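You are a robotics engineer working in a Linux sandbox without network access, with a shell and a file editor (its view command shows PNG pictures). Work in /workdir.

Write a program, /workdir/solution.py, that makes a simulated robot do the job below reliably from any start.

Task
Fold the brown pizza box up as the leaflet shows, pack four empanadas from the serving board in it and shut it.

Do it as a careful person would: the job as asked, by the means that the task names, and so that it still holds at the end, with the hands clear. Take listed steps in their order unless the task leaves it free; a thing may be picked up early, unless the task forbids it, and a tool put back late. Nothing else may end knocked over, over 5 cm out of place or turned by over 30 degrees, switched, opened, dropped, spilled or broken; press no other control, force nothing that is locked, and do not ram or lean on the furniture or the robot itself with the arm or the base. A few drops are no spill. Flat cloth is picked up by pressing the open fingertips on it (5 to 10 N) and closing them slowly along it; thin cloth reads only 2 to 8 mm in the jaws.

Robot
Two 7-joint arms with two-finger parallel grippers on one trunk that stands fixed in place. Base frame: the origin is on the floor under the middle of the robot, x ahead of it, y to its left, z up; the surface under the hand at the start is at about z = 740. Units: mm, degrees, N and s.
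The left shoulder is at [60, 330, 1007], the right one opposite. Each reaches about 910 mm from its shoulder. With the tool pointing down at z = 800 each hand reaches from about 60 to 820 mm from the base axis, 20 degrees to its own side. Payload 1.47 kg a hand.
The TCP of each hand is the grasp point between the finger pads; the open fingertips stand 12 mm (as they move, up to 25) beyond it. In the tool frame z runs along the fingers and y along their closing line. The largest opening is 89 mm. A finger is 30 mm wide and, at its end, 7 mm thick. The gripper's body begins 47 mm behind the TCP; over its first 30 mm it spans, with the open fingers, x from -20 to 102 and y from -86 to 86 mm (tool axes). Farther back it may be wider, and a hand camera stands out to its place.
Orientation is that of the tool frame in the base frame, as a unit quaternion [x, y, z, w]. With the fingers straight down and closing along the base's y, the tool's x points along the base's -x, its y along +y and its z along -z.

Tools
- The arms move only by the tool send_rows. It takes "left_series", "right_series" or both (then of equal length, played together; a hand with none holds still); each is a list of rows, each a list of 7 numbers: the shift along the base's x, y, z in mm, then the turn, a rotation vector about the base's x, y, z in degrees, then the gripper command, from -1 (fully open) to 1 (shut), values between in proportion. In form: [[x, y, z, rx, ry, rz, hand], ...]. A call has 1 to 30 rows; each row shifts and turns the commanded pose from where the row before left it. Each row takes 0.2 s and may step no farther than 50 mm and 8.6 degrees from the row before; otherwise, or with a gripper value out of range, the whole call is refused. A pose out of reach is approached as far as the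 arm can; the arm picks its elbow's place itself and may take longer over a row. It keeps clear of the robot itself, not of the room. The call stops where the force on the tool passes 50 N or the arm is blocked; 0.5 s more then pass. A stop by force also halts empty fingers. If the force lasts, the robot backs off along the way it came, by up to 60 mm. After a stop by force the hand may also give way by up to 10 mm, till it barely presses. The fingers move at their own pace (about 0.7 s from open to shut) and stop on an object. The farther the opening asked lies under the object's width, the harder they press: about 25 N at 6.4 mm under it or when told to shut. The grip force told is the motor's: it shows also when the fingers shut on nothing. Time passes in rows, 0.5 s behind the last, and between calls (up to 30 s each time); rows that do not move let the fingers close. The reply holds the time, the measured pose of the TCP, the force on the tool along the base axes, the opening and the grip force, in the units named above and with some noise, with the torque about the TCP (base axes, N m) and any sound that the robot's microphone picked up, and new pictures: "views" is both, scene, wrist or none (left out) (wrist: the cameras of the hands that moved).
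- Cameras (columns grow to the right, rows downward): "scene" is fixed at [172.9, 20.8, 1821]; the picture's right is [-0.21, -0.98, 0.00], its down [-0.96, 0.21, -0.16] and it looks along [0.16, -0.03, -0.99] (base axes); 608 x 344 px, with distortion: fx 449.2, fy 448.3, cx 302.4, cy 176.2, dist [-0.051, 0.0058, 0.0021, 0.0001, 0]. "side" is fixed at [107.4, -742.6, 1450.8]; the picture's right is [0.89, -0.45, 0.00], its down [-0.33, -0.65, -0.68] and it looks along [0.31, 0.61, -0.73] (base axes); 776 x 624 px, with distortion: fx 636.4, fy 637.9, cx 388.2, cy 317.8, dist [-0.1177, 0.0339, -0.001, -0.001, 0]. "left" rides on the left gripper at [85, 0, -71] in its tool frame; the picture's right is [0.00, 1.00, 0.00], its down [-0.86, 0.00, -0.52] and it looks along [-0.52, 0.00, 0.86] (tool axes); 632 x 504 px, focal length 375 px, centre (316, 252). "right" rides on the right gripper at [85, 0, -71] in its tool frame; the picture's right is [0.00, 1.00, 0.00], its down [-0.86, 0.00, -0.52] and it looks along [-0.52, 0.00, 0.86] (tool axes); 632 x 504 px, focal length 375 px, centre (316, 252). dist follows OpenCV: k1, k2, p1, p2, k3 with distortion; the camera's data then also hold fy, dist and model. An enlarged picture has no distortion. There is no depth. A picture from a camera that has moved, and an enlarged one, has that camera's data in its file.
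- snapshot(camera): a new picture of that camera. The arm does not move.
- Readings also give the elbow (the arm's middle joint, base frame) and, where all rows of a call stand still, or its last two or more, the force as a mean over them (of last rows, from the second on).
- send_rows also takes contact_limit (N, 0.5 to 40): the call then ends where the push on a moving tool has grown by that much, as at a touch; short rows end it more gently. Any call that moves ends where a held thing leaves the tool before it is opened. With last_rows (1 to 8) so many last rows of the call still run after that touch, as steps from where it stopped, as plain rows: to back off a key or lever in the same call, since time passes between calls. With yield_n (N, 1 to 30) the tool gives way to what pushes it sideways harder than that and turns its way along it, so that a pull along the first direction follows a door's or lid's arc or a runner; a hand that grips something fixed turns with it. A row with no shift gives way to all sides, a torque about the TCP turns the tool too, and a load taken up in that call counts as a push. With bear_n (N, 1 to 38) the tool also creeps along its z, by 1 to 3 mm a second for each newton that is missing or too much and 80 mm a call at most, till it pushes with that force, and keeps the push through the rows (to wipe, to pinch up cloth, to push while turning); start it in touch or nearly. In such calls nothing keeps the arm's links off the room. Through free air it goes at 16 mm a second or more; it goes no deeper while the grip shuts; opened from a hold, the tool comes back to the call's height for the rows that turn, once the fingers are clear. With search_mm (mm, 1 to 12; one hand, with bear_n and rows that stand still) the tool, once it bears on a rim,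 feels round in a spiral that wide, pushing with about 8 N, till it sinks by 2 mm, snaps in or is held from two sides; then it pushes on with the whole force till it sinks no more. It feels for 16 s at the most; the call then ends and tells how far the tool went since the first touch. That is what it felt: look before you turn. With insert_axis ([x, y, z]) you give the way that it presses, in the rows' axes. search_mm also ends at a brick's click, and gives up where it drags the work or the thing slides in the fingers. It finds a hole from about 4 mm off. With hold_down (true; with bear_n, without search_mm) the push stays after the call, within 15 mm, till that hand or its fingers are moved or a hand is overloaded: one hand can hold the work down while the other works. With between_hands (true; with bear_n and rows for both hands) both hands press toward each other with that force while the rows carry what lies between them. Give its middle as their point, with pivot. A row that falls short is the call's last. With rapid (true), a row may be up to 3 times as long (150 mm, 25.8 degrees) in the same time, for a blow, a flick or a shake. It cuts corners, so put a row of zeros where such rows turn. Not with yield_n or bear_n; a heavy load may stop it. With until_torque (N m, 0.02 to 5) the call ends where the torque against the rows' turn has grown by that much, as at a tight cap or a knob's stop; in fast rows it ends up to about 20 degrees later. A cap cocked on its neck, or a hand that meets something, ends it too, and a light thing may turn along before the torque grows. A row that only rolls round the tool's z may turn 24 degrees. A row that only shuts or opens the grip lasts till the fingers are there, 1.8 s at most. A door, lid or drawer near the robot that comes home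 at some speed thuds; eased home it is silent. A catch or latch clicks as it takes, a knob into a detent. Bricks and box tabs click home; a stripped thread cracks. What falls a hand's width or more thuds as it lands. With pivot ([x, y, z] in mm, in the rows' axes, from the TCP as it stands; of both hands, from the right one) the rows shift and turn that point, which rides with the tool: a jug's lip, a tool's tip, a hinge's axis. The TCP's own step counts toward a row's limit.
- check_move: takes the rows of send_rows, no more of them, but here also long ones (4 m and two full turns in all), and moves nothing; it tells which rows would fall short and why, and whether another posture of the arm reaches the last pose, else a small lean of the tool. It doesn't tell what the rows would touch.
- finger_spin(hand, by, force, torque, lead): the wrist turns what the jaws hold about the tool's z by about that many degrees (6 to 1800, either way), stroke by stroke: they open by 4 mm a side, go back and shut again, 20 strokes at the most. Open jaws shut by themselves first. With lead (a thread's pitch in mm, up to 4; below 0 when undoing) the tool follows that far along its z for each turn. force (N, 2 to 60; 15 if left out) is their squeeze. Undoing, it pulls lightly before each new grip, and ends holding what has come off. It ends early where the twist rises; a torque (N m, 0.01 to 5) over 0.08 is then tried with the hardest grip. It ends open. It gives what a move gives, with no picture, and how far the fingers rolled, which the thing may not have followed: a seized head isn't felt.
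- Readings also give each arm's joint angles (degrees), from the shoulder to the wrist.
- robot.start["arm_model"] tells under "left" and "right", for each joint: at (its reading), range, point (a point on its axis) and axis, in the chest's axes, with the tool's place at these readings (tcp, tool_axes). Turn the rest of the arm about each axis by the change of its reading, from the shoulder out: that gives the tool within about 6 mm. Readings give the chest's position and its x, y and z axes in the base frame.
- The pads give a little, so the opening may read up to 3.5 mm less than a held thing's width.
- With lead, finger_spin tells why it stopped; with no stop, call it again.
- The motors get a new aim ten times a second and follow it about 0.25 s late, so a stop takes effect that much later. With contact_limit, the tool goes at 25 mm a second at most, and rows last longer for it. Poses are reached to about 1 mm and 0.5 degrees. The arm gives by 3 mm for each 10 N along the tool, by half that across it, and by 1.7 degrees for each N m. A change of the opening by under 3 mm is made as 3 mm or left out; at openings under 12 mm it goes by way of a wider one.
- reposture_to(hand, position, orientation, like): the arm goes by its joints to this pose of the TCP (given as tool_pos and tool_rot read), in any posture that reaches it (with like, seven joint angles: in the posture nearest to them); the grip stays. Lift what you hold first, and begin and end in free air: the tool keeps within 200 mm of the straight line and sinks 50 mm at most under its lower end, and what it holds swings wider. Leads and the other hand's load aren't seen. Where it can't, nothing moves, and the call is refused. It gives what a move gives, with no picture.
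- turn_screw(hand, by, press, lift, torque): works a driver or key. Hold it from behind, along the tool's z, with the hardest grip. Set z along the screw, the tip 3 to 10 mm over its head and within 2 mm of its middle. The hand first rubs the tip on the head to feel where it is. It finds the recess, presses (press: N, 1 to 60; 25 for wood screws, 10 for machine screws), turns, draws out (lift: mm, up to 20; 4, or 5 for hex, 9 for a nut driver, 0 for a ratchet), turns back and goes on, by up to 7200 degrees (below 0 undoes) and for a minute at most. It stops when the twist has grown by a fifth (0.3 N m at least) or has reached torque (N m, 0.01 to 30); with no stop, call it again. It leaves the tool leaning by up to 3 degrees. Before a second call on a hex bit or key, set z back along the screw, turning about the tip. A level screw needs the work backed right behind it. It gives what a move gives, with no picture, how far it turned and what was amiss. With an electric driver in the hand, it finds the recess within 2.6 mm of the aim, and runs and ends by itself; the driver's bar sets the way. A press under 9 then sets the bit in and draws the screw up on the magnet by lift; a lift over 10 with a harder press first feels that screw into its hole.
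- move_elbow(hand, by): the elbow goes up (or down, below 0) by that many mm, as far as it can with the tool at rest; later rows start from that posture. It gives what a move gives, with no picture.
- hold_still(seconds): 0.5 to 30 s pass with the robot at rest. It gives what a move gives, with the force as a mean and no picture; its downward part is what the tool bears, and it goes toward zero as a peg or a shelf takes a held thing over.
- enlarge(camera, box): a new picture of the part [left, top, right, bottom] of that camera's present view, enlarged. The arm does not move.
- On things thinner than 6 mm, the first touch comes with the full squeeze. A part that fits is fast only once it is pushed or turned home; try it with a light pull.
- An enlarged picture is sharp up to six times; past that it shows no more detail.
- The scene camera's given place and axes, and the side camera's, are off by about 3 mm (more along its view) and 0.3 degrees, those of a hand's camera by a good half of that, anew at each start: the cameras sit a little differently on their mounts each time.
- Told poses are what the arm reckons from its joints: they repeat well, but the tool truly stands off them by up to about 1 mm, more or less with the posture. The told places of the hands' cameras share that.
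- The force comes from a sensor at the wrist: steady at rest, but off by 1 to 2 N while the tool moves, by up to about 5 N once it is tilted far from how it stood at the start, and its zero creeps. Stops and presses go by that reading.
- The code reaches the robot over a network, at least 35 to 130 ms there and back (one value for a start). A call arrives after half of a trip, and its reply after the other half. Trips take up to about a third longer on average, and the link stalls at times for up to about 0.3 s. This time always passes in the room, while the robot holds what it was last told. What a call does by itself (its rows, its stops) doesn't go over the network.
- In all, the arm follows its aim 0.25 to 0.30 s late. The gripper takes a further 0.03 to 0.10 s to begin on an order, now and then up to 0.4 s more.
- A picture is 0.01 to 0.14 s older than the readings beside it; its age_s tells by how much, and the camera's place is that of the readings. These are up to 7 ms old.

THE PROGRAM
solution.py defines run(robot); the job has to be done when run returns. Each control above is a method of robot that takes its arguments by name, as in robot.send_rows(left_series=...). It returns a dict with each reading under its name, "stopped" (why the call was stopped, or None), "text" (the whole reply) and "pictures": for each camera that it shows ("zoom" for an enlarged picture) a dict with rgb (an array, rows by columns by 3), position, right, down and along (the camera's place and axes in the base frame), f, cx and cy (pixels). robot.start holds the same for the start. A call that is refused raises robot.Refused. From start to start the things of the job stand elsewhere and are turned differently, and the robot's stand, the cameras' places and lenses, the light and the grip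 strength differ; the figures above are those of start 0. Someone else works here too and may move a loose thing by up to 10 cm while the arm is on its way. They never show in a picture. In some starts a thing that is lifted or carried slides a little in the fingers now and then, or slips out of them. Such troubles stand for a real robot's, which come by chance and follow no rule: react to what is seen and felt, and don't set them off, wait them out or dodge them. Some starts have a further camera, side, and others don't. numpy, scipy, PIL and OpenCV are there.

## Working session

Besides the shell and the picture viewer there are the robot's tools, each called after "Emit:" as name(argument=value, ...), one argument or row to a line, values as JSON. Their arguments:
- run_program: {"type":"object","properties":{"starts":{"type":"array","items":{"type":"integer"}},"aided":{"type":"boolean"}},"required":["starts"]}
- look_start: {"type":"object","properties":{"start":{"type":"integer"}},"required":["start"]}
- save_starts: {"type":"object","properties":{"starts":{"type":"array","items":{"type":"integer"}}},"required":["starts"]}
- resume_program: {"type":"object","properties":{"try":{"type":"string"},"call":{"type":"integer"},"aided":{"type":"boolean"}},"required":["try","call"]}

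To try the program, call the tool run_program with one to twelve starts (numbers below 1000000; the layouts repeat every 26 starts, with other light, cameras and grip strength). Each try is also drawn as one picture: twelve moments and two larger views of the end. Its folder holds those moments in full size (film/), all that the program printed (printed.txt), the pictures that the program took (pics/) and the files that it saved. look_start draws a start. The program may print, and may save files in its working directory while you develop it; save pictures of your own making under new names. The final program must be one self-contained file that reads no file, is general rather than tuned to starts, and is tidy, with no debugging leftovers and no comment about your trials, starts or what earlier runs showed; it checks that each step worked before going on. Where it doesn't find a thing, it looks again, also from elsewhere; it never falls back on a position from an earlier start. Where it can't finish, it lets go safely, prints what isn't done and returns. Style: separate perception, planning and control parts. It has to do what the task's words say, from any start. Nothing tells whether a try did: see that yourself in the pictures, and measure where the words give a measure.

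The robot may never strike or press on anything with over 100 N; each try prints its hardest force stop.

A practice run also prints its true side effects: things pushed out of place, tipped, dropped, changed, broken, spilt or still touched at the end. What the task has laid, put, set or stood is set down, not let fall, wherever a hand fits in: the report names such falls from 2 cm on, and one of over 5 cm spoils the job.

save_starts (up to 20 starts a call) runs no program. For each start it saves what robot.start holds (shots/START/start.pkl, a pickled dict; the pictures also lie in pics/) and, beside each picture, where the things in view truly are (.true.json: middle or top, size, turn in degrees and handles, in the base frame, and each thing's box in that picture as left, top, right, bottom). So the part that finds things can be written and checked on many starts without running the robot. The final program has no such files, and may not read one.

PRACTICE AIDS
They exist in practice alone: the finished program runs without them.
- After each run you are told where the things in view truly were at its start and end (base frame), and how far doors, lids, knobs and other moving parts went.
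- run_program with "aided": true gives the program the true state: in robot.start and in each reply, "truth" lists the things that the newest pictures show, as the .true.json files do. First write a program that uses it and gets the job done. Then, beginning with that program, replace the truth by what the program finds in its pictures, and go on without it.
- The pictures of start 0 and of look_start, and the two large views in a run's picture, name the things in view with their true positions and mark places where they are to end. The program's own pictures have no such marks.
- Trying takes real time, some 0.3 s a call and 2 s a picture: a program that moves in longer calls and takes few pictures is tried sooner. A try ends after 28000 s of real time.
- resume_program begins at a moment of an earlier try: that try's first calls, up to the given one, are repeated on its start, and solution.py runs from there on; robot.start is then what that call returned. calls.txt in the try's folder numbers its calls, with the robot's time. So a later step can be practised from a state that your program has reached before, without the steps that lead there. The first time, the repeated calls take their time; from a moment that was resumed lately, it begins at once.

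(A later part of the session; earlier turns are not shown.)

```bash
cd /workdir; cat src/p0_head.py; cat src/p1_see.py
```

```text
"""Fold a pizza box from its flat blank, pack four empanadas in it and shut it.

The program has four parts: a model of the box, perception (colour classes, a silhouette fit
of the jointed box, the table's free room, empanadas), planning (arm kinematics, where the box
should lie for each fold) and control (the hands, then the steps of the job).

Box frame: u runs across the box toward the robot, v from the front wall toward the lid and
w up from the table. Lengths are in mm, angles in degrees and forces in N.
"""
import math
import re
from functools import partial
from typing import NamedTuple

import cv2
import numpy as np
from scipy.optimize import least_squares
from scipy.spatial.transform import Rotation

TABLE_Z = 740.0
HANDS = ("left", "right")
U, V, W = np.eye(3)


class Failed(Exception):
    """A step could not be done."""


def cos(angle):
    return math.cos(math.radians(angle))


def sin(angle):
    return math.sin(math.radians(angle))


def wrap(angle):
    return (angle + 180) % 360 - 180


def unit(vector):
    return np.asarray(vector, float) / np.linalg.norm(vector)


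def turned(axis, angle):
    """Rotation matrix for a turn about a unit axis."""
    x, y, z = axis
    cross = np.array([[0, -z, y], [z, 0, -x], [-y, x, 0]])
    return np.eye(3) + sin(angle) * cross + (1 - cos(angle)) * cross @ cross


def from_rotvec(vector):
    return Rotation.from_rotvec(np.radians(vector)).as_matrix()


def to_rotvec(matrix):
    return np.degrees(Rotation.from_matrix(matrix).as_rotvec())


# ----------------------------------------------------------------------------------------------
# The box
# ----------------------------------------------------------------------------------------------

CARD = 3.0
SIDE_U, EAR_V, WALL_V, LID_V, WING_U, FLAP_V = 121.5, 78.2, 81.5, 129.7, 116.6, 282.8
SIDE_HEIGHT, FLAP_LENGTH = 48.5, 40.0
NEAR, FAR = 1, -1
FRONT, BACK = -1, 1


def side_name(side):
    return "near side" if side == NEAR else "far side"


def ear_name(side, end):
    return ("near" if side == NEAR else "far") + (" front ear" if end == FRONT else " back ear")


def wing_name(side):
    return "near wing" if side == NEAR else "far wing"


def blank_panels():
    """Each panel of the flat blank: name -> (parent, point on its crease, way it sticks out, outline)."""
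    def mirrored(*half):
        return [*half, *[(-u, v) for u, v in reversed(half)]]

    panels = {
        "base": (None, 0 * U, V, mirrored((123, -WALL_V), (123, WALL_V))),
        "front wall": ("base", -WALL_V * V, -V, mirrored((123.5, -129.5), (123.5, -WALL_V))),
        "wall top": ("front wall", -129.5 * V, -V, mirrored((119.5, -136.6), (119.5, -129.5))),
        "inner wall": ("wall top", -136.6 * V, -V, mirrored((117, -181.5), (119.5, -136.6))),
        "back wall": ("base", WALL_V * V, V, mirrored((123, WALL_V), (123, LID_V))),
        "lid": ("back wall", LID_V * V, V, mirrored((118.5, LID_V), (118.5, FLAP_V))),
        "flap": ("lid", FLAP_V * V, V, mirrored((113, FLAP_V), (101.5, 323))),
    }
    for s in (NEAR, FAR):
        def across(*points):
            return [(s * u, v) for u, v in points]

        panels[side_name(s)] = ("base", s * SIDE_U * U, s * U,
                                across((SIDE_U, -77), (170, -77), (170, 77), (SIDE_U, 77)))
        for end, tip in ((FRONT, 136.5), (BACK, 132.5)):
            outline = across((125, end * 77), (125, end * tip), (158.5, end * tip),
                             (168.5, end * (tip - 20)), (168.5, end * 77))
            panels[ear_name(s, end)] = (side_name(s), end * EAR_V * V, end * V, outline)
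        panels[wing_name(s)] = ("lid", s * WING_U * U, s * U, across(
            (WING_U, 135.5), (128, 138), (140, 150), (150, 164), (157.5, 180), (157.5, 261), (WING_U, 276)))
    return panels


PANELS = blank_panels()


def panel_points(spacing=None):
    """Corners of all panels, or points spaced along their edges: panel index, point, edge direction."""
    found = []
    for index, (_, _, _, outline) in enumerate(PANELS.values()):
        corners = np.array([(u, v, CARD / 2) for u, v in outline])
        for a, b in zip(corners, np.roll(corners, -1, 0)):
            count = max(1, int(np.linalg.norm(b - a) / spacing)) if spacing else 1
            for share in (np.arange(count) + 0.5) / count if spacing else [0]:
                found.append((index, a + share * (b - a), unit(b - a)))
    return tuple(np.array(column) for column in zip(*found))


CORNER_PANEL, CORNERS, _ = panel_points()
RIM_PANEL, RIM, RIM_WAY = panel_points(5.0)
RIM[(RIM[:, 1] < -181) & (np.abs(np.abs(RIM[:, 0]) - 67.5) < 17)] -= 3 * V  # the inner wall's two tabs


class Box:
    """Where the box lies (x, y, yaw) and how far each crease is folded, all under their names."""

    def __init__(self, values):
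        self.values = {**dict.fromkeys(PANELS, 0.0), **values}
        self.origin = np.array([self["x"], self["y"], TABLE_Z])
        self.axes = turned(W, self["yaw"])

    def __getitem__(self, name):
        return self.values[name]

    def changed(self, values):
        return Box({**self.values, **values})

    def to_base(self, local):
        return self.origin + np.asarray(local, float) @ self.axes.T

    def to_local(self, point):
        return (np.asarray(point, float) - self.origin) @ self.axes

    def panel_poses(self):
        """Rotations and shifts that take each panel from the flat blank to the base frame."""
        poses = {None: (self.axes, self.origin)}
        for name, (parent, crease, out, _) in PANELS.items():
            rot, shift = poses[parent]
            if self[name]:
                fold, pivot = turned((out[1], -out[0], 0), self[name]), crease + W * CARD / 2
                rot, shift = rot @ fold, shift + rot @ (pivot - fold @ pivot)
            poses[name] = rot, shift
        return tuple(np.array([poses[name][k] for name in PANELS]) for k in (0, 1))

    def place(self, panel, flat):
        """Base-frame places of points of the flat blank, given the index of each one's panel."""
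        rots, shifts = self.panel_poses()
        return np.einsum("nij,...nj->...ni", rots[panel], flat) + shifts[panel]

    def faces(self, panel, flat):
        """As place, for the card's two faces."""
        return self.place(panel, np.array([flat - W * CARD / 2, flat + W * CARD / 2]))


# ----------------------------------------------------------------------------------------------
# Perception
# ----------------------------------------------------------------------------------------------

TABLE_TINT = np.array([-0.21, 0.18])


class View:
    """One picture, with its camera and its pixels sorted by colour relative to the blue table."""

    MOUNT_SPREAD = np.array([1.7, 1.7, 3.0, 0.17, 0.17, 0.17])

    def __init__(self, camera, picture, mount=None, tint=TABLE_TINT):
        self.camera, self.picture = camera, picture
        self.mount = self.usual_mount = np.zeros(6) if mount is None else mount
        self.mount_spread = self.MOUNT_SPREAD * (1.0 if mount is None else 0.25)
        self.height, self.width = picture["rgb"].shape[:2]
        sharp = picture["rgb"].astype(np.float32) + 4
        soft = cv2.GaussianBlur(sharp, (0, 0), 1.1)
        chroma = np.log(soft[..., ::2] / soft[..., 1:2])
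        level = soft.mean(2)
        for reach in (0.16, 0.08):
            blue = (np.linalg.norm(chroma - tint, axis=2) < reach) & (level > 40)
            if blue.mean() > 0.02:
                tint = np.median(chroma[blue], 0)
        self.tint = tint
        lit = np.percentile(level[blue], 35) if blue.mean() > 0.02 else 90.0
        red, blu = np.moveaxis(chroma - tint, 2, 0)
        warmth, hue = (red - blu) / 0.78, red + blu
        self.table = (warmth < 0.33) & (np.abs(hue) < 0.16) & (level > 0.42 * lit)
        self.card = (warmth > 0.76) & (warmth < 1.5) & (np.abs(hue + 0.08) < 0.14) & (level > 0.4 * lit)
        self.wood = (warmth > 0.85) & (hue > 0.08)
        self.paper = (np.abs(warmth - 0.55) < 0.22) & (np.abs(hue) < 0.12) & (level > 1.15 * lit)
        self.pastry = np.clip((warmth - 1.12) / 0.2, 0, 1) * np.clip((level / lit - 0.3) / 0.6, 0, 1) * (hue < 0.08)
        self.brownness = sharp[..., 0] - sharp[..., 2] * math.exp(tint[0] - tint[1] + 0.4)
        self.evidence = cv2.resize(self.card.astype(np.float32) - self.table, None, fx=0.25, fy=0.25,
                                   interpolation=cv2.INTER_AREA)

    def pose(self, mount=None):
        """The camera's place and axes (as columns), corrected by how it sits on its mount."""
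        mount = self.mount if mount is None else mount
        axes = np.array([self.picture[k] for k in ("right", "down", "along")], float).T
        return self.picture["position"] + axes @ mount[:3], axes @ from_rotvec(mount[3:])

    def project(self, points, mount=None):
        """Pixel (column, row) of base-frame points."""
        position, axes = self.pose(mount)
        local = (points - position) @ axes
        x, y = np.moveaxis(local[..., :2] / np.maximum(local[..., 2:], 10.0), -1, 0)
        p = self.picture
        if "dist" in p:
            k1, k2, p1, p2, k3 = p["dist"]
            r2 = np.minimum(x * x + y * y, 1.2)
            gain = 1 + r2 * (k1 + r2 * (k2 + r2 * k3))
            x, y = (x * gain + 2 * p1 * x * y + p2 * (r2 + 2 * x * x),
                    y * gain + 2 * p2 * x * y + p1 * (r2 + 2 * y * y))
        return np.stack([p["cx"] + p["f"] * x, p["cy"] + p.get("fy", p["f"]) * y], -1) - 0.5

    def sample(self, layer, pixels):
        """A layer's values at pixels (rows by columns by 2); zero outside the picture."""
        return cv2.remap(np.asarray(layer, np.float32), pixels.astype(np.float32), None, cv2.INTER_LINEAR)

    def silhouette(self, box, scale=1.0):
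        """Mask of the box in this picture, and the middle of each panel in it."""
        pixels = self.project(box.faces(CORNER_PANEL, CORNERS))
        mask = np.zeros((round(self.height * scale), round(self.width * scale)), np.uint8)
        fixed = np.round(np.clip((pixels + 0.5) * scale - 0.5, -5000, 5000) * 16).astype(np.int32)
        middles = []
        for index in range(len(PANELS)):
            own = CORNER_PANEL == index
            cv2.fillConvexPoly(mask, cv2.convexHull(fixed[:, own].reshape(-1, 2)), 1, shift=4)
            middles.append(pixels[:, own].mean((0, 1)))
        return mask, np.array(middles)


class Edges:
    """The box's outline in one view, matched to the nearest steps from card to table within reach."""

    def __init__(self, view, box, reach):
        mask, middles = view.silhouette(box)
        both = view.project(box.faces(RIM_PANEL, RIM))
        way = view.project(box.place(RIM_PANEL, RIM + RIM_WAY)) - both.mean(0)
        normal = way[:, ::-1] * [1, -1] / np.maximum(np.linalg.norm(way, axis=1, keepdims=True), 1e-6)
        normal *= np.sign(((both.mean(0) - middles[RIM_PANEL]) * normal).sum(1))[:, None]
        upper = ((both[1] - both[0]) * normal).sum(1) > 0
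        pixel = np.where(upper[:, None], both[1], both[0])

        def along(layer, offsets):
            return view.sample(layer, pixel[:, None] + normal[:, None] * np.array(offsets)[:, None])

        bare = along(mask, [2.5, 4, 6]).max(1) < 0.3
        bare &= (np.abs(pixel - [view.width / 2, view.height / 2]) < [view.width / 2 - 6, view.height / 2 - 6]).all(1)
        offsets = np.arange(-reach - 4, reach + 5)
        card, table = along(view.card, offsets) > 0.5, along(view.table, offsets) > 0.5
        brown = along(view.brownness, offsets)
        step = np.where(card[:, 1:-7] & table[:, 7:-1] & table[:, 8:], brown[:, 3:-5] - brown[:, 5:-3], 0)
        best = np.argmax(step / (1 + (offsets[4:-4] / reach) ** 2), 1)
        rows = np.arange(len(pixel))
        found = bare & (step[rows, best] > 4)
        profile = brown[rows[:, None], best[:, None] + np.arange(1, 8)]
        inner, outer = profile[:, :2].mean(1), profile[:, -2:].mean(1)
        share = np.clip((profile[:, 1:-1] - outer[:, None]) / np.maximum(inner - outer, 1)[:, None], 0, 1)
        miss = offsets[4:-4][best] + share.sum(1) - 2.5

        plain = (card | table)[:, [reach + 1, reach + 7]].all(1)
        self.view = view
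        self.panel, self.normal = RIM_PANEL[found], normal[found]
        self.flat = RIM[found] + np.where(upper[found], CARD / 2, -CARD / 2)[:, None] * W
        self.target = pixel[found] + normal[found] * miss[found, None]
        agrees = found & (np.abs(miss) < 2.0)
        self.agreeing = np.bincount(RIM_PANEL[agrees], minlength=len(PANELS))
        self.against = np.bincount(RIM_PANEL[bare & plain & ~agrees], minlength=len(PANELS))

    def errors(self, box, mount=None):
        return ((self.view.project(box.place(self.panel, self.flat), mount) - self.target) * self.normal).sum(1)


class Fit:
    """The box fitted to pictures, with how well its outline is borne out by them.

    spread gives the uncertainty of each value that is to be fitted. How the cameras sit on
    their mounts is fitted too.
    """

    PIXEL_NOISE = 1.2

    def __init__(self, views, guess, spread):
        names = list(spread)
        cameras = {view.camera: view for view in views}
        prior = np.concatenate([[guess[name] for name in names], *(v.usual_mount for v in cameras.values())])
        scale = np.concatenate([[spread[name] for name in names], *(v.mount_spread for v in cameras.values())])

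        def unpack(state):
            values = prior + state * scale
            return (guess.changed(dict(zip(names, values))),
                    dict(zip(cameras, values[len(names):].reshape(-1, 6))))

        def residuals(state):
            box, mounts = unpack(state)
            errors = np.concatenate([e.errors(box, mounts[e.view.camera]) for e in edges])
            return np.r_[errors / np.sqrt(1 + np.abs(errors)) / self.PIXEL_NOISE, state]

        state = np.zeros(len(prior))
        for reach in (14, 8, 4, 3):
            edges = [Edges(view, unpack(state)[0], reach) for view in views]
            result = least_squares(residuals, state, method="lm", xtol=1e-4, ftol=1e-4)
            state = result.x
            box, self.mounts = unpack(state)
            for view in views:
                view.mount = self.mounts[view.camera]
        self.box = box.changed({name: max(box[name], 0.0) for name in names if name in PANELS and "ear" not in name.split()})
        self.spread = dict(zip(names, scale * np.sqrt(np.diag(np.linalg.inv(result.jac.T @ result.jac)))))
        edges = [Edges(view, self.box, 3) for view in views]
        self.agreeing = dict(zip(PANELS, sum(e.agreeing for e in edges)))
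        self.against = dict(zip(PANELS, sum(e.against for e in edges)))

    def support(self, names=PANELS):
        """Share of these panels' visible outline that lies where the fit has it."""
        agreeing, against = (sum(count[name] for name in names) for count in (self.agreeing, self.against))
        return agreeing / (agreeing + against + 1)

    def contradicted(self):
        return self.support() < 0.7 and sum(self.against.values()) > 12

    def sure(self):
        return self.support() > 0.7 and max(self.spread["x"], self.spread["y"], 5 * self.spread["yaw"]) < 2.5


def overlap(views, box):
    """How much card, less how much bare table, the box would cover in the pictures."""
    return sum(float((view.evidence * view.silhouette(box, 0.25)[0]).sum()) for view in views)


def climb(views, box, steps):
    """Shift and fold the box, by ever smaller steps, to where it covers the card best."""
    best = overlap(views, box)
    for share in (1, 0.5, 0.25, 0.12):
        for _ in range(8):
            before = best
            for name, step in steps.items():
                for sign in (1, -1):
                    trial = box.changed({name: box[name] + sign * share * step})
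                    score = overlap(views, trial)
                    if score > best + 2:
                        box, best = trial, score
                        break
            if best == before:
                break
    return box


POSE_STEPS = {"x": 30, "y": 30, "yaw": 10}


def track_box(views, guess, locked, unsure=()):
    """Fit the box starting from where it was. The creases in unsure may be far from their guesses."""
    spread = {"x": 4, "y": 4, "yaw": 1.5}
    spread.update({name: 3 for name in PANELS if abs(guess[name]) > 3 and name not in locked})
    spread.update(dict.fromkeys(unsure, 8))
    steps = dict.fromkeys(unsure, 30)
    fit = Fit(views, guess, spread)
    fit = Fit(views, climb(views, fit.box, steps), spread) if unsure else fit
    if fit.support() < 0.85:
        wide = Fit(views, climb(views, climb(views, guess, POSE_STEPS), {**POSE_STEPS, **steps}), spread)
        if wide.sure() and wide.support() > fit.support() + 0.05:
            return wide
    return fit


def find_box(views, shape):
    """Fit a box that is folded like shape, wherever on the table it lies."""
    grid = table_grid(10)
    card = sum(view.sample(view.card, view.project(grid)) for view in views) > 0.5
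    card = cv2.morphologyEx(card.astype(np.uint8), cv2.MORPH_OPEN, np.ones((5, 5), np.uint8))
    if not card.any():
        return Fit(views, shape, POSE_STEPS)
    middle = grid[largest_patch(card)].mean(0)
    local_middle = shape.to_local(shape.place(RIM_PANEL, RIM).mean(0))
    fits = []
    for yaw in range(0, 360, 30):
        x, y, _ = middle - turned(W, yaw) @ local_middle
        guess = climb(views, shape.changed({"x": x, "y": y, "yaw": yaw}), POSE_STEPS)
        fits.append(Fit(views, guess, {"x": 10, "y": 10, "yaw": 4}))
    return max(fits, key=lambda fit: sum(fit.agreeing.values()))


GRID_X, GRID_Y = (160, 920), (-760, 640)


def table_grid(cell, z=TABLE_Z, xs=GRID_X, ys=GRID_Y):
    x, y = np.meshgrid(np.arange(*xs, cell), np.arange(*ys, cell), indexing="ij")
    return np.stack([x, y, np.full(x.shape, z)], -1)


def largest_patch(mask):
    count, labels, stats, _ = cv2.connectedComponentsWithStats(mask.astype(np.uint8))
    return labels == 1 + np.argmax(stats[1:, cv2.CC_STAT_AREA]) if count > 1 else mask.astype(bool)


class Room:
    """What stands round the box: the table's edges, the serving board and the sloping leaflet."""

    CELL = 4
    BOARD_HEIGHT, LEAFLET_SLOPE, LEAFLET_HEIGHT = 42, 55, 270

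    def __init__(self, views, box):
        grid = table_grid(self.CELL)
        pixels = [view.project(grid) for view in views]

        def seen(layer):
            mask = sum(view.sample(layer(view), p) for view, p in zip(views, pixels)) > 0.5
            return cv2.morphologyEx(mask.astype(np.uint8), cv2.MORPH_OPEN, np.ones((4, 4), np.uint8)) > 0

        def distance(mask):
            return cv2.distanceTransform((~mask).astype(np.uint8), cv2.DIST_L2, 5) * self.CELL

        table, own = seen(lambda v: v.table), seen(lambda v: v.silhouette(box)[0])
        table &= largest_patch(distance(table | own) <= 2 * self.CELL)
        table[:int(np.median(table.argmax(0)[table.any(0)]))] = False
        top = np.zeros(table.shape, np.uint8)
        cv2.fillConvexPoly(top, cv2.convexHull(np.argwhere(table)[:, ::-1].astype(np.int32)), 1)
        top = top > 0
        self.inset = distance(~np.pad(top, 1))[1:-1, 1:-1] - distance(top)
        leaflet = largest_patch(seen(lambda v: v.paper) & top)
        self.foot = self.leaflet_foot(grid[leaflet][:, :2]) if leaflet.sum() * self.CELL ** 2 > 5000 else None
        things = seen(lambda v: v.wood | (v.pastry > 0.5)) & (self.inset > 12) & ~own & (distance(leaflet) > 20)
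        self.board = grid[largest_patch(things)].mean(0) if things.any() else None
        self.gap = distance(things) - self.CELL

    @staticmethod
    def leaflet_foot(points):
        """The leaflet's front edge: its direction away from the robot, its offset, and where it ends."""
        def hugging(angle):
            depth = points @ [cos(angle), sin(angle)]
            return (depth < np.percentile(depth, 0.5) + 15).sum()

        angle = max(range(-40, 41), key=hugging)
        back, across = np.array([cos(angle), sin(angle)]), np.array([-sin(angle), cos(angle)])
        offset = np.percentile(points @ back, 0.5) - 3
        ends = np.percentile(points[points @ back < offset + 120] @ across, [0, 100])
        return back, offset, across, ends

    def read(self, layer, points):
        cells = np.round((points[..., :2] - [GRID_X[0], GRID_Y[0]]) / self.CELL).astype(int)
        inside = np.clip(cells, 0, np.array(layer.shape) - 1)
        return layer[inside[..., 0], inside[..., 1]]

    def leaflet_clearance(self, points):
        if self.foot is None:
            return np.full(points.shape[:-1], 1000.0)
        back, offset, across, ends = self.foot
        height = points[..., 2] - TABLE_Z
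        slope = (offset - points[..., :2] @ back) * sin(self.LEAFLET_SLOPE) + height * cos(self.LEAFLET_SLOPE)
        beside = np.abs(points[..., :2] @ across - ends.mean()) - np.ptp(ends) / 2 - 15
        return np.maximum.reduce([slope, beside, height - self.LEAFLET_HEIGHT])

    def clearance(self, points):
        """How far base-frame points are from the board, what lies on it, and the leaflet."""
        low = np.maximum(self.read(self.gap, points), points[..., 2] - TABLE_Z - self.BOARD_HEIGHT)
        return np.minimum(low, self.leaflet_clearance(points))


EMPANADA = np.array([(0, -24), (35, -22), (48, -19), (53, -10), (48, 3), (38, 13), (22, 20),
                     (0, 24), (-22, 20), (-38, 13), (-48, 3), (-53, -10), (-48, -19), (-35, -22)], float)


class Empanada(NamedTuple):
    """Its middle on the surface that bears it, the direction of its length, and how well it matched."""
    foot: np.ndarray
    yaw: float
    score: float


def empanada_template(yaw, cell):
    """Weights that average an empanada's area and subtract the average of a band round it."""
    half = int(64 / cell)
    fine = np.zeros((4 * (2 * half + 1),) * 2, np.uint8)
    outline = (EMPANADA @ turned(W, yaw)[:2, :2].T / cell + half + 0.5) * 4 - 0.5
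    cv2.fillConvexPoly(fine, np.round(outline[:, ::-1] * 16).astype(np.int32), 1, shift=4)
    band = (cv2.distanceTransform(1 - fine, cv2.DIST_L2, 5) < 4 * 8 / cell) & (fine == 0)
    inner, outer = (cv2.resize(m.astype(np.float32), None, fx=0.25, fy=0.25, interpolation=cv2.INTER_AREA)
                    for m in (fine, band))
    return inner / inner.sum() - outer / outer.sum()


def find_empanadas(view, z, cell=3.0, xs=GRID_X, ys=GRID_Y):
    """The empanadas in a picture, best first, taking them to lie on a surface at height z."""
    grid = table_grid(cell, z + 9, xs, ys)
    pastry = view.sample(view.pastry, view.project(grid))
    yaws = np.arange(0, 360, 6)
    scores = np.array([cv2.filter2D(pastry, -1, empanada_template(yaw, cell), borderType=cv2.BORDER_CONSTANT)
                       for yaw in yaws])
    best = scores.max(0)
    found = []
    while best.max() > 0.42:
        i, j = np.unravel_index(np.argmax(best), best.shape)
        k = np.argmax(scores[:, i, j])
        before, peak, after = scores[[k - 1, k, (k + 1) % len(yaws)], i, j]
        yaw = yaws[k] + 3 * (after - before) / max(2 * peak - before - after, 1e-6)
        found.append(Empanada(grid[i, j] - 9 * W, float(yaw), float(peak)))
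        local = (grid - grid[i, j]) @ turned(W, yaw)
        best[np.hypot(local[..., 0] / 85, local[..., 1] / 34) < 1] = 0
    return found


class Eyes:
    """Takes pictures, and keeps what has been learnt about each camera."""

    def __init__(self, robot, offsets):
        self.robot, self.offsets = robot, offsets
        self.mounts, self.tints = {}, {}

    def look(self, camera):
        picture = self.robot.snapshot(camera=camera)["pictures"][camera]
        picture = {**picture, "position": picture["position"] - self.offsets.get(camera, np.zeros(3))}
        view = View(camera, picture, self.mounts.get(camera), self.tints.get(camera, TABLE_TINT))
        self.tints[camera] = view.tint
        return view
```

```bash
cd /workdir; cat src/p2_plan.py; cat src/p3_ctrl.py
```

```text
# ----------------------------------------------------------------------------------------------
# Planning
# ----------------------------------------------------------------------------------------------

OPEN = 88.9
FINGER_HALF = 15.0


class Pose(NamedTuple):
    """A hand's TCP, orientation and opening, and the least number of rows to get there."""
    position: np.ndarray
    rotation: np.ndarray
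    opening: float = 0.0
    rows: int = 1

    def slow(self, rows):
        return self._replace(rows=rows)

    def opened(self, opening):
        return self._replace(opening=opening)

    def moved(self, shift):
        return self._replace(position=self.position + shift, rows=1)

    def on(self, box):
        """This box-frame pose in the base frame."""
        return self._replace(position=box.to_base(self.position), rotation=box.axes @ self.rotation)


def tip_length(opening):
    """How far the fingertips stand beyond the TCP; the fingers swing on 55 mm links."""
    return math.sqrt(55 ** 2 - (opening / 2 - 9) ** 2) - 29.9


def tool_axes(x, z):
    return np.array([x, np.cross(z, x), z]).T


def heading(azimuth):
    return np.array([cos(azimuth), sin(azimuth), 0.0])


def tool_down(azimuth, lean=0.0):
    """Fingers down with the camera toward azimuth, and the hand leaning that way by lean."""
    return turned(heading(azimuth + 90), lean) @ tool_axes(heading(azimuth), -W)


def tips_at(point, rotation, opening=0.0, lead=0.0):
    """Pose with the fingertips at point; with lead, their edge that faces away from the camera."""
    return Pose(np.asarray(point, float) - rotation @ [-lead, 0, tip_length(opening)], rotation, opening)


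def presser(u, v, azimuth, lean=0.0, opening=OPEN, w=CARD):
    """Pose in which the fingertips just touch the card."""
    return tips_at((u, v, w + 14 * abs(sin(lean))), tool_down(azimuth, lean), opening)


def side_holder(side):
    return presser(-side * 62, -15, 180 if side == NEAR else 0)


BACK_EAR_HOLDER = presser(0, -60, 270, 12)
FRONT_HOLDER = presser(0, 68, 90, 15)
LID_HOLDER = presser(0, -22, 270, 12)


def side_pusher(side, out, w):
    """Shut fingers with their narrow side out mm outside a side wall's crease."""
    return tips_at((side * (SIDE_U + out), 10, w), tool_down(0 if side == NEAR else 180, -2), lead=FINGER_HALF)


def ear_pusher(side, end, angle, radius=46, w=8):
    azimuth = 90 if end == BACK else 30 if side == NEAR else 150
    point = side * (SIDE_U - radius * sin(angle)), end * (EAR_V + radius * cos(angle)), w
    return tips_at(point, tool_down(azimuth))


def front_pusher(out, w):
    return tips_at((0, -WALL_V - out, w), tool_down(270, -2), lead=FINGER_HALF)


def front_jaws(inner, w, outer=None):
    """Jaws across the front wall, with their pads at these distances outside its crease."""
    outer = inner if outer is None else outer
    return tips_at((15, -WALL_V - (inner + outer) / 2, w), tool_down(180), outer - inner)


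def lid_pusher(out, w):
    return tips_at((0, LID_V + out, w), tool_down(90, -2), lead=FINGER_HALF)


def slope(angle):
    return np.array([0, cos(angle), sin(angle)])


def lid_frame(wall, lid):
    """The lid's crease, the direction along the lid, and the direction out of its inner face."""
    crease = WALL_V * V + CARD / 2 * W + (LID_V - WALL_V) * slope(wall)
    return crease, slope(wall + lid), slope(wall + lid + 90)


def flap_crease(wall, lid):
    crease, along, _ = lid_frame(wall, lid)
    return crease + (FLAP_V - LID_V) * along


def flap_jaws(wall, lid, flap, depth, opening=0.0, elevation=None):
    """Jaws reaching depth mm over the end of the lid's flap, in line with it unless told otherwise."""
    way = slope(wall + lid + flap)
    rotation = tool_axes(-U, -way if elevation is None else -slope(elevation))
    return tips_at(flap_crease(wall, lid) + (FLAP_LENGTH - depth) * way, rotation, opening)


def wing_jaws(wall, lid, side, angle, along_lid, opening=0.0):
    """Jaws on a wing that is folded by angle, coming along the lid from its free end.

    At the near wing the camera lies toward the lid, so the hand leans out to clear the flap.
    """
    crease, along, inward = lid_frame(wall, lid)
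    way = side * cos(angle) * U + sin(angle) * inward
    rotation = tool_axes(way, -along) if side == FAR else \
        tool_axes(sin(14) * along - cos(14) * way, -cos(14) * along - sin(14) * way)
    return tips_at(crease + side * WING_U * U + along_lid * along + 30 * way, rotation, opening)


def wing_squeezer(wall, lid, side, out, along_lid=112, rear=-8, front=24):
    """Jaws astride the lid's edge, out mm outside a wing's crease, with their pads behind and before it."""
    crease, along, inward = lid_frame(wall, lid)
    rotation = tool_axes(cos(14) * side * U - sin(14) * along, -cos(14) * along - sin(14) * side * U)
    point = crease + side * (WING_U + out) * U + along_lid * along + (rear + front) / 2 * inward
    return tips_at(point, rotation, front - rear)


SLOTS = ((-54, -23), (54, -23), (-54, 39), (54, 39))


def lid_closer(wall, lid, radius, sink=0.0, lean=15):
    """A fingertip behind the lid: at the flap's crease while the lid is low, then radius mm up the lid."""
    crease, along, inward = lid_frame(wall, lid)
    if wall + lid < 75:
        point = flap_crease(wall, lid) - CARD / 2 * inward - 25 * slope(75)
    else:
        point = crease + radius * along + (sink - CARD / 2) * inward
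    return tips_at(point + 25 * U, tool_down(90, lean), lead=FINGER_HALF)


def flap_guide(v, w):
    return tips_at((-25, v, w), tool_down(270, 12), lead=FINGER_HALF)


def lookout(hand, x):
    """Base-frame pose from which a hand's camera overlooks its half of the table."""
    if hand == "left":
        return Pose(np.array([x, 170, 1185.0]), tool_down(90, -18), OPEN)
    return Pose(np.array([x, -330, 1185.0]), tool_down(270, -15), OPEN)


CALIBRATION_POSES = {
    "right": [tips_at((u, v, w), tool_down(azimuth), OPEN)
              for u, v, w, azimuth in ((0, 255, 170, 90), (-105, 110, 200, 180), (0, -110, 170, 270))],
    "left": [tips_at((u, v, w), tool_down(azimuth), OPEN)
             for u, v, w, azimuth in ((0, -120, 170, 270), (-95, -80, 200, 180), (0, -50, 190, 90))],
}


def side_station(side):
    return [("left", side_holder(side)), *(("right", side_pusher(side, *p)) for p in ((57, 0), (55, 130), (-55, 11)))]


def ear_station(hand, end):
    return [(hand, ear_pusher(side, end, *p)) for side in (NEAR, FAR) for p in ((-78, 58), (-78, 58, 110), (0,), (140,))]


def lid_station():
    wall, lid = 32, 17
    poses = [flap_jaws(0, 14, 0, -40, 30, 35), flap_jaws(92, 10, -14, 22), flap_jaws(20, 2, 104, 24)]
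    for side in (NEAR, FAR):
        poses += [wing_jaws(wall, lid, side, 0, 180, 40), wing_jaws(wall, lid, side, 105, 121),
                  wing_squeezer(wall, lid, side, 48, 180), wing_squeezer(wall, lid, side, 48)]
    return [("left", LID_HOLDER), *(("right", pose) for pose in poses)]


STATIONS = {
    "far side": side_station(FAR),
    "near side": side_station(NEAR),
    "back ears": [("left", BACK_EAR_HOLDER), *ear_station("right", BACK)],
    "front": [("right", FRONT_HOLDER), *ear_station("left", FRONT), ("left", front_pusher(107, 0))],
    "lid": [("right", lid_pusher(200, 0)), *lid_station()],
    "packing": [("left", tips_at((u, v, w), tool_down(180), 54)) for u, v in SLOTS for w in (7, 100)],
    "closing": [("right", lid_closer(26, 17, 0)), ("right", lid_closer(91, 76, 70)), ("left", flap_guide(-150, 130))],
}


def hand_points(pose):
    """Points that outline the fingers, the gripper's body, the camera and the wrist."""
    finger, body = pose.opening / 2 + 7, 62 + 0.27 * pose.opening
    points = [(x, s * y, z) for s in (-1, 1) for x, y, z in (
        (-FINGER_HALF, finger, tip_length(pose.opening)), (FINGER_HALF, finger, tip_length(pose.opening)),
        (0, body, -50), (104, 25, -55), (-65, 20, -100), (0, 55, -247))]
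    return pose.position + np.array(points) @ pose.rotation.T


class Arm:
    """An arm's kinematics, from the model that the robot gives."""

    def __init__(self, start, hand):
        model, chest = start["arm_model"][hand], np.array(start["chest axes"]).T
        self.at = np.array(model["at"], float)
        self.low, self.high = np.array(model["range"], float).T
        self.points = np.array(model["point"]) @ chest.T + start["chest position"]
        self.axes = np.array([unit(chest @ axis) for axis in model["axis"]])
        self.tcp = chest @ model["tcp"] + start["chest position"]
        self.tool = chest @ np.array(model["tool_axes"]).T
        self.shoulder = self.points[1]

    def forward(self, joints):
        """The TCP, the tool's axes and the Jacobian at these joint angles."""
        rot, shift, points, axes = np.eye(3), np.zeros(3), [], []
        for point, axis, angle in zip(self.points, self.axes, joints - self.at):
            points.append(rot @ point + shift)
            axes.append(rot @ axis)
            turn = turned(axis, angle)
            rot, shift = rot @ turn, shift + rot @ (point - turn @ point)
        tcp = rot @ self.tcp + shift
        return tcp, rot @ self.tool, np.vstack([np.cross(axes, tcp - points).T, np.transpose(axes)])

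    def inverse(self, pose):
        """Joint angles with the elbow straight up that reach a pose, or None."""
        way = pose.position - 200 * pose.rotation[:, 2] - self.shoulder
        joints = np.array([math.degrees(math.atan2(way[1], way[0])) * self.axes[0, 2], 17, 0, 109, 0, 52, 0])
        camera = self.forward(joints)[1].T @ pose.rotation[:, 0]
        joints[6] = math.degrees(math.atan2(camera[1], camera[0])) * np.sign(self.axes[6] @ self.tool[:, 2])
        free, weight = [0, 1, 3, 4, 5, 6], np.array([1 / 300] * 3 + [1] * 3)
        for _ in range(60):
            tcp, rotation, jacobian = self.forward(joints)
            error = weight * np.r_[pose.position - tcp, np.radians(to_rotvec(pose.rotation @ rotation.T))]
            if np.abs(error).max() < 2e-3:
                joints[6] = wrap(joints[6])
                return joints
            jacobian = weight[:, None] * jacobian[:, free]
            step = np.degrees(jacobian.T @ np.linalg.solve(jacobian @ jacobian.T + 1e-3 * np.eye(6), error))
            joints[free] += step * min(1, 28 / np.abs(step).max())
        return None

    def reach_margin(self, tcp, tool_z):
        """How far the wrist is inside the shell that it can reach, for arrays of poses."""
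        way = tcp - 247 * tool_z - self.shoulder
        length = np.linalg.norm(way, axis=-1)
        across = np.sqrt(np.maximum(0, 1 - ((way * tool_z).sum(-1) / length) ** 2))
        stretch = length - 76 * across
        return np.minimum(622 - stretch, stretch - 150)


class Placer:
    """Chooses where the box should lie, so that both hands reach it and touch nothing else."""

    YAW, YAW_RANGE, ENOUGH = 188, 16, 12

    def __init__(self, arms, room):
        self.arms, self.room = arms, room

    @staticmethod
    def spread_out(places, points, shift=1):
        """Box-frame points (or, without shift, directions) at each of the places (x, y, yaw)."""
        c, s = (f(np.radians(places[:, 2:])) for f in (np.cos, np.sin))
        u, v, w = np.atleast_2d(points).T
        return np.stack([shift * places[:, :1] + c * u - s * v, shift * places[:, 1:2] + s * u + c * v,
                         shift * TABLE_Z + w + 0 * c], -1)

    def robot_clearance(self, points):
        return np.minimum.reduce([np.linalg.norm(points[..., :2] - arm.shoulder[:2], axis=-1) - 85
                                  for arm in self.arms.values()])

    def reach(self, places, poses):
        return np.minimum.reduce([self.arms[hand].reach_margin(
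            self.spread_out(places, pose.position), self.spread_out(places, pose.rotation[:, 2], 0))[:, 0]
            for hand, pose in poses])

    def margin(self, places, poses):
        """The least room, in mm, that these hand poses leave with the box at each place."""
        points = self.spread_out(places, np.concatenate([hand_points(pose) for _, pose in poses]))
        corners = self.spread_out(places, [(u, v, 0) for u in (-SIDE_U, SIDE_U) for v in (-WALL_V, WALL_V)])
        return np.minimum.reduce([
            self.reach(places, poses), self.room.clearance(points).min(1) - 12,
            self.robot_clearance(points).min(1) - 30, self.room.read(self.room.inset, corners).min(1),
            3 * (self.YAW_RANGE - np.abs(wrap(places[:, 2] - self.YAW)))])

    def box_clearance(self, places, box):
        points = self.spread_out(places, box.to_local(box.place(RIM_PANEL, RIM)[::6]))
        return np.minimum(self.room.clearance(points), self.robot_clearance(points)).min(1)

    def choose(self, box, station, movers):
        """A better place for the work at this station, or None if the box may stay where it is."""
        here = np.array([[box["x"], box["y"], self.YAW + wrap(box["yaw"] - self.YAW)]])
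        now = self.margin(here, STATIONS[station])[0]
        if now >= 0:
            return None
        places = np.mgrid[290:620:10, -330:40:10, 172:205:4].reshape(3, -1).T.astype(float)
        places = places[self.reach(places, movers) > -5]
        margin = self.margin(places, STATIONS[station])
        places, margin = places[margin > now + 5], margin[margin > now + 5]
        score = np.minimum(margin, self.ENOUGH) - 0.01 * np.linalg.norm((places - here) * [1, 1, 3], axis=1)
        names = list(STATIONS)
        for rank, later in enumerate(names[names.index(station) + 1:]):
            score += 0.25 * 0.6 ** rank * np.clip(self.margin(places, STATIONS[later]), -30, self.ENOUGH)
        tight = self.box_clearance(here, box)[0]
        for share in np.linspace(1, 0.125, 8):
            free = self.box_clearance(here + share * (places - here), box) >= min(12, tight - 2 + 14 * share)
            places, score = places[free], score[free]
        if not len(places):
            return None
        return box.changed(dict(zip(("x", "y", "yaw"), places[np.argmax(score)])))


def outward(arm, point):
    """Azimuth from an arm's shoulder to a point; a camera turned that way has the wrist mid-range."""
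    return math.degrees(math.atan2(point[1] - arm.shoulder[1], point[0] - arm.shoulder[0]))


def grasp_azimuth(arm, room, empanada):
    """Which way the camera should face to take an empanada across its width."""
    middle = outward(arm, empanada.foot)

    def merit(azimuth):
        points = hand_points(tips_at(empanada.foot, tool_down(azimuth), 62))
        twist = abs(azimuth - middle)
        return min(room.leaflet_clearance(points).min(), 20) - 0.02 * twist - 3 * max(0, twist - 150)

    return max((middle + wrap(empanada.yaw + flip - middle) for flip in (0, 180)), key=merit)


# ----------------------------------------------------------------------------------------------
# Control
# ----------------------------------------------------------------------------------------------

class Rig:
    """Moves the hands through base-frame poses and keeps track of what they were last told.

    offsets holds by how much each arm's own reckoning of its place is off.
    """

    ROWS_PER_CALL = 30
    GIVE, SIDEWAYS_GIVE = 0.5, 0.17

    def __init__(self, robot):
        self.robot, self.reply = robot, robot.start
        self.arms = {hand: Arm(robot.start, hand) for hand in HANDS}
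        self.offsets = {hand: np.zeros(3) for hand in HANDS}
        self.told = {hand: self.measured(hand) for hand in HANDS}
        self.zero = {hand: np.zeros(3) for hand in HANDS}
        self.holding = {}
        self.clicks = 0

    def measured(self, hand):
        return Pose(np.array(self.reply[hand + "_tool_pos"], float) - self.offsets[hand],
                    Rotation.from_quat(self.reply[hand + "_tool_rot"]).as_matrix(), self.opening(hand))

    def opening(self, hand):
        return float(self.reply[hand + "_opening"])

    def grip_force(self, hand):
        return float(self.reply[hand + "_gripper_force"])

    def force(self, hand):
        return np.array(self.reply[hand + "_ft_force"], float) - self.zero[hand]

    def tare(self, hand):
        self.zero[hand] = np.array(self.reply[hand + "_ft_force"], float)

    def tip_height(self, hand):
        pose = self.measured(hand)
        return pose.position[2] + pose.rotation[2, 2] * tip_length(pose.opening) - TABLE_Z

    def sync(self, hand):
        self.told[hand] = self.measured(hand).opened(self.told[hand].opening)

    @staticmethod
    def interpolate(start, way, step):
        """One pose for each row that it takes to follow the way."""
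        poses = []
        for goal in way:
            shift, turn = goal.position - start.position, to_rotvec(goal.rotation @ start.rotation.T)
            count = max(goal.rows, math.ceil(np.linalg.norm(shift) / step), math.ceil(np.linalg.norm(turn) / 8))
            poses += [Pose(start.position + share * shift, from_rotvec(share * turn) @ start.rotation,
                           start.opening + share * (goal.opening - start.opening))
                      for share in np.arange(1, count + 1) / count]
            start = goal
        return poses

    @staticmethod
    def row(start, goal):
        return [*map(float, goal.position - start.position), *map(float, to_rotvec(goal.rotation @ start.rotation.T)),
                float(np.clip(1 - 2 * goal.opening / OPEN, -1, 1))]

    def move(self, step=40, carrying=False, **ways):
        """Lead hands (left=, right=) through lists of poses; further arguments go to send_rows.

        Returns True if a contact_limit ended the move. Raises Failed if anything else stops it.
        """
        plans = {hand: self.interpolate(self.told[hand], ways.pop(hand), step) for hand in HANDS if hand in ways}
        while any(plans.values()):
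            count = min(self.ROWS_PER_CALL, max(map(len, plans.values())))
            batch = {hand: (plan + [(plan or [self.told[hand]])[-1]] * count)[:count] for hand, plan in plans.items()}
            self.reply = self.robot.send_rows(**ways, **{
                hand + "_series": list(map(self.row, [self.told[hand]] + poses, poses))
                for hand, poses in batch.items()})
            self.clicks += sum(heard.count("click") for heard in re.findall("heard:.*", self.reply["text"]))
            stop = self.reply["stopped"] or ("out of reach" if "out of reach" in self.reply["text"] else None)
            if not stop:
                self.told.update({hand: poses[-1] for hand, poses in batch.items()})
                plans = {hand: plan[count:] for hand, plan in plans.items()}
                continue
            row = re.search(r"row (\d+)", stop)
            done = min(int(row.group(1)), count) if row else count
            for hand, poses in batch.items():
                self.told[hand] = self.measured(hand).opened(poses[done - 1].opening)
            if "contact_limit" in ways and "as much as was asked" in stop:
                return True
            if carrying or "held thing left" not in stop:
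                raise Failed("a move was cut short: " + stop)
            plans = {hand: self.interpolate(self.told[hand], plan[done:] or batch[hand][-1:], 1.2 * step)
                     for hand, plan in plans.items()}
        return False

    def travel(self, hand, pose):
        """Go through free air by the joints, which also brings the elbow back up."""
        joints = self.arms[hand].inverse(pose)
        if joints is None:
            raise Failed(f"the {hand} hand can't reach {np.round(pose.position)}")
        if abs(pose.opening - self.told[hand].opening) > 1:
            self.move(**{hand: [self.told[hand].opened(pose.opening).slow(1)]})
        try:
            self.reply = self.robot.reposture_to(
                hand=hand, position=(pose.position + self.offsets[hand]).tolist(), like=joints.tolist(),
                orientation=Rotation.from_matrix(pose.rotation).as_quat().tolist())
        except self.robot.Refused as refusal:
            raise Failed(f"the {hand} arm has no way there: {refusal}")
        self.sync(hand)
        if self.reply["stopped"]:
            raise Failed("a move was cut short: " + self.reply["stopped"])
        self.tare(hand)

    def pressed(self, hand, pose, force):
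        """What to command so that a hand, which gives under load, presses straight down at pose."""
        inward = unit((self.arms[hand].shoulder - pose.position) * [1, 1, 0])
        return pose.moved(force * (self.SIDEWAYS_GIVE * inward - self.GIVE * W))

    def hold(self, hand, pose, force, pull):
        """Press down at pose, from just above it, and keep pressing while the other hand works.

        pull is a sideways force with which the hand leans against the other hand's coming push.
        """
        self.holding[hand] = pose
        self.move(**{hand: [pose.moved(-W).slow(4), self.pressed(hand, pose, force).slow(5)]})
        shift = 0.8 * self.GIVE * (self.force(hand) + pull) * [1, 1, 0]
        braced = self.told[hand].moved(shift)
        self.move(**{hand: [braced.slow(3), braced.slow(4)]}, bear_n=float(force), hold_down=True)
        if self.force(hand)[2] < 0.6 * force:
            raise Failed(f"the {hand} hand finds nothing to press on")

    def release(self, hand):
        pose = self.holding.pop(hand, None)
        if pose:
            self.move(**{hand: [pose.moved(2 * W).slow(3), pose.moved(130 * W)]})
            self.sync(hand)
```

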